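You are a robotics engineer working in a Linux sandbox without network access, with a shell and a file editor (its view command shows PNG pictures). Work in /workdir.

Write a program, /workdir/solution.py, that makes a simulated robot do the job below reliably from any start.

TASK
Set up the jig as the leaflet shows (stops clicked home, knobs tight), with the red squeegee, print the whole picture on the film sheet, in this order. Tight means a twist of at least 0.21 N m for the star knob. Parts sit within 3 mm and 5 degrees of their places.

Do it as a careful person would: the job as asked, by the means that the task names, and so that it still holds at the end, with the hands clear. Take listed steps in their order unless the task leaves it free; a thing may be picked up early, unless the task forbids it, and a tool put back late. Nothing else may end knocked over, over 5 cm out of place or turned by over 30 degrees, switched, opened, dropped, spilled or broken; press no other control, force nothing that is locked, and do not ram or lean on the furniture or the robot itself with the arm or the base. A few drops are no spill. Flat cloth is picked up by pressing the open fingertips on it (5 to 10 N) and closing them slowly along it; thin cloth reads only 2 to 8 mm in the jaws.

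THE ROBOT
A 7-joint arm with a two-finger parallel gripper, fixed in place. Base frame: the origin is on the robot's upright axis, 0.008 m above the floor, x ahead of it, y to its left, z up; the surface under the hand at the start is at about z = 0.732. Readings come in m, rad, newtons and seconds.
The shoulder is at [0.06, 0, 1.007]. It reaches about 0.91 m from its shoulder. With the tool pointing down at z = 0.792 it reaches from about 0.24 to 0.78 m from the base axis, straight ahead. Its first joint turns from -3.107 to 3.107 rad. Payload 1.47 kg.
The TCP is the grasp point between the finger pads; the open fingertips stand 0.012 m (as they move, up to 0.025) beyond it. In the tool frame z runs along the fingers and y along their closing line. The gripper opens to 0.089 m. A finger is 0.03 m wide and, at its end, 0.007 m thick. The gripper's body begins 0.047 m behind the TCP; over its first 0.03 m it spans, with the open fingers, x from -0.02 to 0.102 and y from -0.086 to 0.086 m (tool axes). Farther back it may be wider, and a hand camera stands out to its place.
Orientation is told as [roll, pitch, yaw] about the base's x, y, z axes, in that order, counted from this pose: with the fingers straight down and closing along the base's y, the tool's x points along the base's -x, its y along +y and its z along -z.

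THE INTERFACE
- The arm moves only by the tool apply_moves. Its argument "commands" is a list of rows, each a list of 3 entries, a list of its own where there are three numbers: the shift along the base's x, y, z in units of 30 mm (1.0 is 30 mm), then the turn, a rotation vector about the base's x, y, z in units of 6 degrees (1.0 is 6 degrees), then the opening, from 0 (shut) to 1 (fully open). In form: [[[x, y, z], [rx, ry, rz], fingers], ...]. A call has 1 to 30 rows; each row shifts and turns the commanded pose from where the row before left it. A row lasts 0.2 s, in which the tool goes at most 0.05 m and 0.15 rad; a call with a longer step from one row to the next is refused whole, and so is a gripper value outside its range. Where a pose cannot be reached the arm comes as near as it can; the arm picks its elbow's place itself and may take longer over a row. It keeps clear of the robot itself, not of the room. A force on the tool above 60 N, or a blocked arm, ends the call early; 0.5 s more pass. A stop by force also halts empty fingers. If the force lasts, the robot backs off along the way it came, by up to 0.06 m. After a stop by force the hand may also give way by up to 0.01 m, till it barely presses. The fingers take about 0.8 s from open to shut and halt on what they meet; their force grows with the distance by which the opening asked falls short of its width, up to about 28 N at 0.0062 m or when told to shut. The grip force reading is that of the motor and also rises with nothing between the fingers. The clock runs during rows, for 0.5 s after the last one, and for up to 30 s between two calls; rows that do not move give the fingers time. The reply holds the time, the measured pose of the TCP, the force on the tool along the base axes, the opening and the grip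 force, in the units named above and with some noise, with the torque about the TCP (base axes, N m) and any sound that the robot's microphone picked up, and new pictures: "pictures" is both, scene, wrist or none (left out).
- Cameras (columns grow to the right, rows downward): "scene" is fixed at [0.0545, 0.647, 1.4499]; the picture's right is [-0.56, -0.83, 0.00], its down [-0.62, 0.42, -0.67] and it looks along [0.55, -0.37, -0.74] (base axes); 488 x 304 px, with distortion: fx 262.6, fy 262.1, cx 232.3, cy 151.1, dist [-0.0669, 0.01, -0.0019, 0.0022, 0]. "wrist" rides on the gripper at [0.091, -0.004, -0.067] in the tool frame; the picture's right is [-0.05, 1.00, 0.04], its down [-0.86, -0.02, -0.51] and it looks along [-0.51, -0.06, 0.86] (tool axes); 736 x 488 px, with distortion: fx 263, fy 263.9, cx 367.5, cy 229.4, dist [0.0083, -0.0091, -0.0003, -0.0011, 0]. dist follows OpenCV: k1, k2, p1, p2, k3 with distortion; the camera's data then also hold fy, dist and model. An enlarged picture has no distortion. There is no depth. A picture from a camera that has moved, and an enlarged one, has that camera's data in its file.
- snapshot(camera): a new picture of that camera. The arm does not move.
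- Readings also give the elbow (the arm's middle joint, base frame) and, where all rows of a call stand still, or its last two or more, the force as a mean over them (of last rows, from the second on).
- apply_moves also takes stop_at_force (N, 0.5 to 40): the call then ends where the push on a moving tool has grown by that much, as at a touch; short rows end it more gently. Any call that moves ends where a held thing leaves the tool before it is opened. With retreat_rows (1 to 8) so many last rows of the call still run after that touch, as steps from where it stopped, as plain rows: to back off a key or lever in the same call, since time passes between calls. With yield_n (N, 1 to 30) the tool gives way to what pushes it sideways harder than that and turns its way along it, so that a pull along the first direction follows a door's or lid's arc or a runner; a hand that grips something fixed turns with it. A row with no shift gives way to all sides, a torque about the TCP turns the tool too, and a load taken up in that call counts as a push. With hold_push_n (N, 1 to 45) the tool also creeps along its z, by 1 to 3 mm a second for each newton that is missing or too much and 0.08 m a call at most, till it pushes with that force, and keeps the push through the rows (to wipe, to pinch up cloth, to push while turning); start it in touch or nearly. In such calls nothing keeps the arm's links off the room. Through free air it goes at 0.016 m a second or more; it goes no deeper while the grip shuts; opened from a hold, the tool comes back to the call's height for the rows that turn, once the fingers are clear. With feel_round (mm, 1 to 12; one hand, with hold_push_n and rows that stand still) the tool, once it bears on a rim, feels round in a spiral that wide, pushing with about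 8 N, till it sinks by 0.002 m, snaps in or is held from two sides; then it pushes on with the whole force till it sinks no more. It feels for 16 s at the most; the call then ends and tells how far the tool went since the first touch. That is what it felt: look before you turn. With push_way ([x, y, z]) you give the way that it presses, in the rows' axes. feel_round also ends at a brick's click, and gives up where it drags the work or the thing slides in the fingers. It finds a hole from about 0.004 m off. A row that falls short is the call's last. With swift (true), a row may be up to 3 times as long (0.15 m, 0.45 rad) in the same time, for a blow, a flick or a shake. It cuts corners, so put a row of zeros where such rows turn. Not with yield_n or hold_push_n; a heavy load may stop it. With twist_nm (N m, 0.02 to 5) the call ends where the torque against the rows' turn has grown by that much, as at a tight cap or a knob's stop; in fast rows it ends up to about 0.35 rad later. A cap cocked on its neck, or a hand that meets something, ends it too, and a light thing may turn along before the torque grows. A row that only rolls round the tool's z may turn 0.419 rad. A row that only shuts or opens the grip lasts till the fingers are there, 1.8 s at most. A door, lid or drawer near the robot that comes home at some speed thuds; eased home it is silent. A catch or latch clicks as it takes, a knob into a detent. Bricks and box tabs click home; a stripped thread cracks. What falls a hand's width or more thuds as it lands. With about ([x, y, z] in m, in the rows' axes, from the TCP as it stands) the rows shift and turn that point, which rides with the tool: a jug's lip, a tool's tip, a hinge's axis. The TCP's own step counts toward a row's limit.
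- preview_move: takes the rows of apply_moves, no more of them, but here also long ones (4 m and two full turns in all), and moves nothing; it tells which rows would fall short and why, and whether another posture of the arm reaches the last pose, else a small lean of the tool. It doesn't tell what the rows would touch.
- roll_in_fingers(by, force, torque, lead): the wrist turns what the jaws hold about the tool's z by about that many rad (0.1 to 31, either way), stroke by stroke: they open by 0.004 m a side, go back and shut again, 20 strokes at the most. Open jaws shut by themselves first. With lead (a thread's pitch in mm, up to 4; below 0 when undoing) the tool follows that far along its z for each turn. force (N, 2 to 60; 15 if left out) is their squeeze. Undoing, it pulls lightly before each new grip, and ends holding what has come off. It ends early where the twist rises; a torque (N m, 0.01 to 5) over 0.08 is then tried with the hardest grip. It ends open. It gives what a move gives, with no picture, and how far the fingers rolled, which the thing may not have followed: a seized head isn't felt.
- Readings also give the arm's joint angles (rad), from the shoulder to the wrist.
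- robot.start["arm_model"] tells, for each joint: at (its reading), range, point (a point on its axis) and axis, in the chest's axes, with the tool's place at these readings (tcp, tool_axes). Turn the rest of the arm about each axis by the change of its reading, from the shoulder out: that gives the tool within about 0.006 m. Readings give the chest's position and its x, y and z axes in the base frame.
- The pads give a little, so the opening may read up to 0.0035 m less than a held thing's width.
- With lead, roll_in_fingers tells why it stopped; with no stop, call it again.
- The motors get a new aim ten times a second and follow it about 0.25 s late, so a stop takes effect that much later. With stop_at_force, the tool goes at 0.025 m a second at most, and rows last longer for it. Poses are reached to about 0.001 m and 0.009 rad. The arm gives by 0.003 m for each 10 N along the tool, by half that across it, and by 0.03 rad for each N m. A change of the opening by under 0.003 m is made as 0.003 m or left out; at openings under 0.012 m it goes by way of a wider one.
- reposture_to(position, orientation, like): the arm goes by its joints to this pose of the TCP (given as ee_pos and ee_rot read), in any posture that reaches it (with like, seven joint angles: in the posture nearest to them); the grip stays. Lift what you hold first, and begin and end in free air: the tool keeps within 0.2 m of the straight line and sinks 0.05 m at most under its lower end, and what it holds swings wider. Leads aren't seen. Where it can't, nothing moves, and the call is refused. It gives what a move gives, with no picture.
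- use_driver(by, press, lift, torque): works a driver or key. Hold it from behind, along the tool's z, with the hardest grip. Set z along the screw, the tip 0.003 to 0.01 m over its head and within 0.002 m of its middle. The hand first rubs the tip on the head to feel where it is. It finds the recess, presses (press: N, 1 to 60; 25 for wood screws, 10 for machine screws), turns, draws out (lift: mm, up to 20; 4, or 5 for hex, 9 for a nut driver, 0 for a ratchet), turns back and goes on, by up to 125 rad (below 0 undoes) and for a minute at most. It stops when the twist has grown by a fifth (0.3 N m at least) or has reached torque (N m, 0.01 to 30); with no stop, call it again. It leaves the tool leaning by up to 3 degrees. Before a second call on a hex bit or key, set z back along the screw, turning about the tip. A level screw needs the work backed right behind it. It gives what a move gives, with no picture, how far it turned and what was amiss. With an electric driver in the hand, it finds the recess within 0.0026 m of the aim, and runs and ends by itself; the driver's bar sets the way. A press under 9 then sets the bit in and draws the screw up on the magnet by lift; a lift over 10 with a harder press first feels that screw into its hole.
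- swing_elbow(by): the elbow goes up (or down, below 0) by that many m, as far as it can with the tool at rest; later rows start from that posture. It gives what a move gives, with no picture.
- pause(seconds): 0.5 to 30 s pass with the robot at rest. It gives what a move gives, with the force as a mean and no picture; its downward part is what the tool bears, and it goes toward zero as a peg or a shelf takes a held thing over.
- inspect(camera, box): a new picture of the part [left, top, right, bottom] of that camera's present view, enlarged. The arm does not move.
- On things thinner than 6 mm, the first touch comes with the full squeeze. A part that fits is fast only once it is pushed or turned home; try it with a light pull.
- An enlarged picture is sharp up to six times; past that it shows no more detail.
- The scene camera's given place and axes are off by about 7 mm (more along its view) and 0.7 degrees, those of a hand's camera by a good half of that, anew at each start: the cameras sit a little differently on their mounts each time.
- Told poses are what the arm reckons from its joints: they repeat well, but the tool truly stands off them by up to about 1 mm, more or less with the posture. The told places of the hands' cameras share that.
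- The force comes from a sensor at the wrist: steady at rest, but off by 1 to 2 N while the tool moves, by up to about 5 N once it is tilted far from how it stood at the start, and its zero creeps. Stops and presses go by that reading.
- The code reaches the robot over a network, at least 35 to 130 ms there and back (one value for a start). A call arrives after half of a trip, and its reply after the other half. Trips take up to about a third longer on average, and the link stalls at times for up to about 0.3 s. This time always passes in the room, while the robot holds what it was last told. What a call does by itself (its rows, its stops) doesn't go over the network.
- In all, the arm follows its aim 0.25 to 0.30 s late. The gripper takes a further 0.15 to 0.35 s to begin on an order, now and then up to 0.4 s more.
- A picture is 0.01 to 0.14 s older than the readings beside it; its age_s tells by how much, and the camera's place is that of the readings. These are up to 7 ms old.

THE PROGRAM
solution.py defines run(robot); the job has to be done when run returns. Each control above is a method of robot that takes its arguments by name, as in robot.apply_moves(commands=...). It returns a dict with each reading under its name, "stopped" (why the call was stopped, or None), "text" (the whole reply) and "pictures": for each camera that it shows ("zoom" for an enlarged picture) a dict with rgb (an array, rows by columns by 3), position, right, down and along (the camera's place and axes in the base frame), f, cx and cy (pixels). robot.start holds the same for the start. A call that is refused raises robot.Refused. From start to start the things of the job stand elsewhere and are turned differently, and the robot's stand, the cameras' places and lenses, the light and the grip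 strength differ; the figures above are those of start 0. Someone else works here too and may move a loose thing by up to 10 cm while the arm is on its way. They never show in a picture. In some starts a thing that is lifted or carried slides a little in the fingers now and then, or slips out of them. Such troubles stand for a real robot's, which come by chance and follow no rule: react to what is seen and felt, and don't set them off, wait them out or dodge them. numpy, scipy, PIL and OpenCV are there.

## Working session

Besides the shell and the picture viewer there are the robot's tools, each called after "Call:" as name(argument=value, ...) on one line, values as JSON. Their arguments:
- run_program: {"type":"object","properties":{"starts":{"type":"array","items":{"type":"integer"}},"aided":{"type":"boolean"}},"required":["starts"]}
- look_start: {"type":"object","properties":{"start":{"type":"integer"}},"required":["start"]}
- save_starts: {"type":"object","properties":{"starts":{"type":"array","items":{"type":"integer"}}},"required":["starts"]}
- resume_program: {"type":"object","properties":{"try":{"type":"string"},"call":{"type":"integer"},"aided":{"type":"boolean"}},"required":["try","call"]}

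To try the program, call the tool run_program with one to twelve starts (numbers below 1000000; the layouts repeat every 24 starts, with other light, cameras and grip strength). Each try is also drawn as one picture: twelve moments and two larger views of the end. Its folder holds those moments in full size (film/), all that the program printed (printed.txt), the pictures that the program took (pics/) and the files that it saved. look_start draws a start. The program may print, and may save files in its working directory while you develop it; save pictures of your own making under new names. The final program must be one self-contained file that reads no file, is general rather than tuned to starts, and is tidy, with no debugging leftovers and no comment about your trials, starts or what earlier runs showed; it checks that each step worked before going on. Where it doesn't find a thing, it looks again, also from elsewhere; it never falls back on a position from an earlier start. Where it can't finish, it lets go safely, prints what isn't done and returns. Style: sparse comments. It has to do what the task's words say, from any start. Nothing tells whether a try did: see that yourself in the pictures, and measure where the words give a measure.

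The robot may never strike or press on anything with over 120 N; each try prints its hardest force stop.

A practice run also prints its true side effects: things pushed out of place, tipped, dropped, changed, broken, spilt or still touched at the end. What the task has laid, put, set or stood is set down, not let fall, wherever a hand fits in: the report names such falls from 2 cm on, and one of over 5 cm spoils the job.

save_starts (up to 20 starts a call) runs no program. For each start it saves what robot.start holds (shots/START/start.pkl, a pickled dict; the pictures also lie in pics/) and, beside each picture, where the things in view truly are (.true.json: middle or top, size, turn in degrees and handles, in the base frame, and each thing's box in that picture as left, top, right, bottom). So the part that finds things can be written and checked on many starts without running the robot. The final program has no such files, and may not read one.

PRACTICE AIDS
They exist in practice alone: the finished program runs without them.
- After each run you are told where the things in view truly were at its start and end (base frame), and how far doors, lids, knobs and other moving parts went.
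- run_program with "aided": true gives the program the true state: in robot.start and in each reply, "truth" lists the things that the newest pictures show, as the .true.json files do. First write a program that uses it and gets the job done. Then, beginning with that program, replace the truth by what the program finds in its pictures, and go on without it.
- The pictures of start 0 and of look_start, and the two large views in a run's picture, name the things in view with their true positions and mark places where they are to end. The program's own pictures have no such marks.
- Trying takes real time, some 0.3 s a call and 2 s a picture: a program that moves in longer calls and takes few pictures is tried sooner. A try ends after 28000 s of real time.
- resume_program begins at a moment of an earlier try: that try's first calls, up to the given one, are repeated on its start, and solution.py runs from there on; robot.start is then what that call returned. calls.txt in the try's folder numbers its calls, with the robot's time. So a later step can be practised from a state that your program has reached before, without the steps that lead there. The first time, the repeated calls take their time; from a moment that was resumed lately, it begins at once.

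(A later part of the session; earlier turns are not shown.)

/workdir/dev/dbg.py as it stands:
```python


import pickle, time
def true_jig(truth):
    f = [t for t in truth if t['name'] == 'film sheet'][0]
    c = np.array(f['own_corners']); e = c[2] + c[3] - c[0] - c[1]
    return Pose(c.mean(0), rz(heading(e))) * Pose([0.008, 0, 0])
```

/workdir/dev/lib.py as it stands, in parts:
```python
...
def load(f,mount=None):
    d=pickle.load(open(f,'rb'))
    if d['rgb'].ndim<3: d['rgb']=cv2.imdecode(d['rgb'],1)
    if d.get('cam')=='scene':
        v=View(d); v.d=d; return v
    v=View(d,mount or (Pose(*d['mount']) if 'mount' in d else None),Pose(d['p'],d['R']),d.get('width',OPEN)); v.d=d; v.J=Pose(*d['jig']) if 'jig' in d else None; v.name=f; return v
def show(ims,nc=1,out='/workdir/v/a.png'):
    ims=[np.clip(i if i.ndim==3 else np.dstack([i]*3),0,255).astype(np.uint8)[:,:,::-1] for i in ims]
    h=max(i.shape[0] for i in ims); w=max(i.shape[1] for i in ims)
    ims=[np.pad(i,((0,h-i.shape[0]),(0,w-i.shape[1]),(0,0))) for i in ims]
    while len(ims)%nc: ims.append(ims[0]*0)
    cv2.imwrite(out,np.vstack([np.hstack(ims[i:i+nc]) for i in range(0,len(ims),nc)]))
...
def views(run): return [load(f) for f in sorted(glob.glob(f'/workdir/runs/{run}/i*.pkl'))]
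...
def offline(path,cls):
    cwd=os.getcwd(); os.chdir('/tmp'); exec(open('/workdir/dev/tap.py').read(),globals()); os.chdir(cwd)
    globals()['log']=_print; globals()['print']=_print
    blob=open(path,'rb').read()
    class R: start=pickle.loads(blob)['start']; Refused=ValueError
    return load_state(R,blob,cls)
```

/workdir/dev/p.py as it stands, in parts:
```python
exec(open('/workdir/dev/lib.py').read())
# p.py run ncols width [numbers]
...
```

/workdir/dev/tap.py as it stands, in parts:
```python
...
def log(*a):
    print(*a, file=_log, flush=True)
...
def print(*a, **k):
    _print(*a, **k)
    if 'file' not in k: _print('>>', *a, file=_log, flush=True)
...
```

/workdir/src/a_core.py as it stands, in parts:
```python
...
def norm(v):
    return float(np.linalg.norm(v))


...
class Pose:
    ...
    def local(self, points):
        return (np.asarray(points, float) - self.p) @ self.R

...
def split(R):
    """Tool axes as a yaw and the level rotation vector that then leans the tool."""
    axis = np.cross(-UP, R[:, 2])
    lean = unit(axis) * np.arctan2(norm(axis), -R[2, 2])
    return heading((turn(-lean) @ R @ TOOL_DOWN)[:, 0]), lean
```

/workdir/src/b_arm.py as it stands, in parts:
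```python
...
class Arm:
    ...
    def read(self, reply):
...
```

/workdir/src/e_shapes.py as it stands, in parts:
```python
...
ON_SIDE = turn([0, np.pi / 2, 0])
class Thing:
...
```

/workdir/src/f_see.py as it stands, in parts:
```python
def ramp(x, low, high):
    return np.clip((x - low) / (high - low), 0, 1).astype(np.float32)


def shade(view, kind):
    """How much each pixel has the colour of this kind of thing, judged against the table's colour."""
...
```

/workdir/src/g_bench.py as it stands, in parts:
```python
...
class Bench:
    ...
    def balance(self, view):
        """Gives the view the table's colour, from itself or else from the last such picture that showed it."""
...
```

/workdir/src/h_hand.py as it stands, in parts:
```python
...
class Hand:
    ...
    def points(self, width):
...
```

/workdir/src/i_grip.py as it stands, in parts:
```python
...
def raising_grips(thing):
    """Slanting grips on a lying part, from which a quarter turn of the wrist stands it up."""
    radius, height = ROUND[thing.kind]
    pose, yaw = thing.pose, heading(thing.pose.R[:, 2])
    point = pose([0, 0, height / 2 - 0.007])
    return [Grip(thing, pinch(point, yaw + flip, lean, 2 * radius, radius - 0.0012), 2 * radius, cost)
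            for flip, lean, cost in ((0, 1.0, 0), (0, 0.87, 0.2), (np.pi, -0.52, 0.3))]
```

```bash
cd /workdir
grep -h PIC runs/01[25789]_start0/log.txt | awk '{printf "%s:%s ", $4, $2}'; python3 - <<'E'
import glob,json,collections
c=collections.Counter()
for f in glob.glob('/workdir/shots/*/pics/*scene*.true.json'):
    d=json.load(open(f)); d=d if isinstance(d,list) else d.get('things',d)
    for t in d:
        if 'tilt' in t: c[(t['name'],t['tilt'],tuple(t['size']))]+=1
print(); print(len(glob.glob('/workdir/shots/*'))); 
for k,v in sorted(c.items()): print(k,v)
E
cat > /tmp/t.py <<'E'
exec(open('/workdir/dev/lib.py').read())
L=[('019',105),('019',107),('017',136),('017',138),('017',139),('017',142),('017',151),('017',153),('012',59),('012',54),('012',69),('015',90)]
out=[]
for r,n in L:
    fs=sorted(glob.glob(f'/workdir/runs/{r}_start0/i*.pkl'),key=lambda f:abs(int(f[-8:-4])-n)); im=load(fs[0]).rgb; im=cv2.resize(im,(380,252),interpolation=cv2.INTER_AREA); im=np.ascontiguousarray((255*(im/255)**.75).astype(np.uint8)); cv2.putText(im,r+' '+fs[0][-8:-4],(3,14),0,0.5,(255,255,0),1); out.append(im)
show(out,4)
E
python3 /tmp/t.py
```

```text
i0044:make_room/take/refit/zoom/zoom i0054:take/refit/zoom/zoom i0058:scene_zoom i0059:zoom/zoom i0068:zoom/zoom i0069:scene_zoom i0071:zoom/zoom i0074:zoom/zoom i0082:zoom/zoom i0084:take/refit/look/look i0088:look/look i0090:look/look i0093:look/look i0094:scene_zoom i0096:look/look i0099:look_down/look/look i0101:take/refit/refit/zoom/zoom i0106:zoom/zoom i0112:zoom/zoom i0120:take/refit/refit/zoom/zoom i0124:zoom/zoom i0126:zoom/zoom i0130:zoom/zoom i0132:take/refit/look/look i0136:look/look i0138:look/look i0139:zoom/zoom i0141:look/look i0142:zoom/zoom i0145:look/look i0147:take/refit/refit/zoom/zoom i0151:zoom/zoom i0153:zoom/zoom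 i0155:zoom/zoom i0157:zoom/zoom i0159:zoom/zoom i0161:zoom/zoom i0165:look/look i0166:zoom/zoom i0169:take/refit/look/look i0173:look/look i0175:look/look i0176:scene_zoom i0178:scene_zoom i0180:look/look i0181:scene_zoom i0183:look/look i0184:scene_zoom i0187:look/look i0189:look/look i0191:look/look i0193:look/look i0194:scene_zoom i0196:look/look i0197:scene_zoom i0101:take/refit/zoom/zoom i0105:zoom/zoom i0107:zoom/zoom i0171:zoom/zoom i0174:zoom/zoom i0178:zoom/zoom i0181:zoom/zoom i0185:zoom/zoom i0188:zoom/zoom 
30
('brass spacer', 0, (0.018, 0.018, 0.027)) 118
('clamp bar', 0, (0.04, 0.22, 0.009)) 60
('leaflet', 0, (0.39, 0.179, 0.246)) 1
('red squeegee', 90, (0.15, 0.098, 0.022)) 30
('register stop', 90, (0.016, 0.016, 0.021)) 82
('star knob', 0, (0.033, 0.029, 0.026)) 119
('teal printing screen', 0, (0.23, 0.29, 0.025)) 30
```

View /workdir/v/a.png

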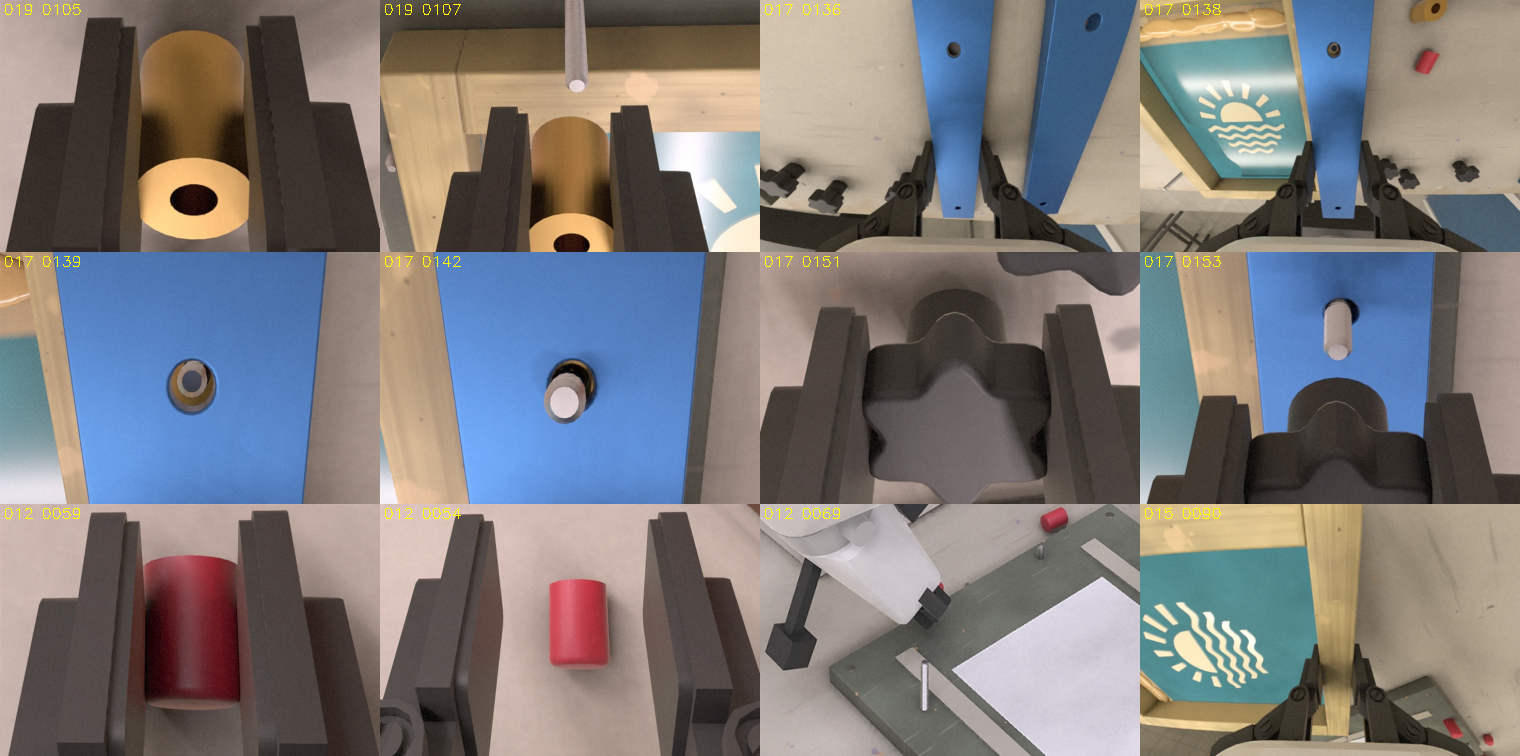

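```bash
cd /workdir && cat > /tmp/t.py <<'E'
exec(open('/workdir/dev/lib.py').read())
w=offline('/workdir/runs/017_start0/s7.state',Handler)
v=w.bench.balance(load('/workdir/runs/018_start0/i0169.pkl'))
tone=np.log((cv2.GaussianBlur(v.rgb,(0,0),1)+4)/(v.table+4)); red,yellow=tone[...,0]-tone[...,1],tone[...,1]-tone[...,2]
for p in ((380,92),(345,110),(415,110),(380,140),(380,200),(380,280),(380,330),(380,360)): print(p,round(float(red[p[1],p[0]]),2),round(float(yellow[p[1],p[0]]),2))
ims=[v.rgb,255*shade(v,'squeegee'),255*ramp(np.minimum(red,red-2.5*yellow),0.05,0.3)]
for f in ('008_start1','008_start4','008_start7'):
    V=views(f); 
    u=min(V[6:],key=lambda u:norm((u.J.local(u.pose.p)-[.15,-.3,0])[:2]) if u.J else 9); u.table=np.median(u.rgb[u.clear>0],0)
    tone=np.log((cv2.GaussianBlur(u.rgb,(0,0),.6)+4)/(u.table+4)); red,yellow=tone[...,0]-tone[...,1],tone[...,1]-tone[...,2]
    ims+=[u.rgb,255*shade(u,'squeegee'),255*ramp(np.minimum(red,red-2.5*yellow),0.05,0.3)]
show([cv2.resize(i,None,fx=.6,fy=.6,interpolation=cv2.INTER_AREA) for i in ims[:9]],3)
t=Thing('stop',Pose([.5,0,.008],ON_SIDE))
for g in raising_grips(t):
    tool=g.tool(Pose([0,0,.0105])); P=w.hand.points(.025); z=tool(P[:,:3])[:,2]-P[:,3]; print(split(tool.R),z.min(),P[z.argmin()])
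E
python3 /tmp/t.py
```

```text
(380, 92) 0.3 0.1
(345, 110) 0.38 0.15
(415, 110) 0.3 0.07
(380, 140) 0.66 -0.16
(380, 200) 0.69 -0.2
(380, 280) 0.37 -0.14
(380, 330) 0.47 -0.17
(380, 360) 0.54 -0.17
(0.0, array([ 0.    , -0.5708,  0.    ])) -0.004417636791584155 [0.013  0.0125 0.0249 0.    ]
(0.0, array([ 0.    , -0.7008,  0.    ])) -0.005454729278337851 [0.013  0.0125 0.0249 0.    ]
(3.141592653589793, array([ 0.    , -1.0508,  0.    ])) -0.0076137358883572315 [-0.0155  0.0125  0.0224  0.    ]
```

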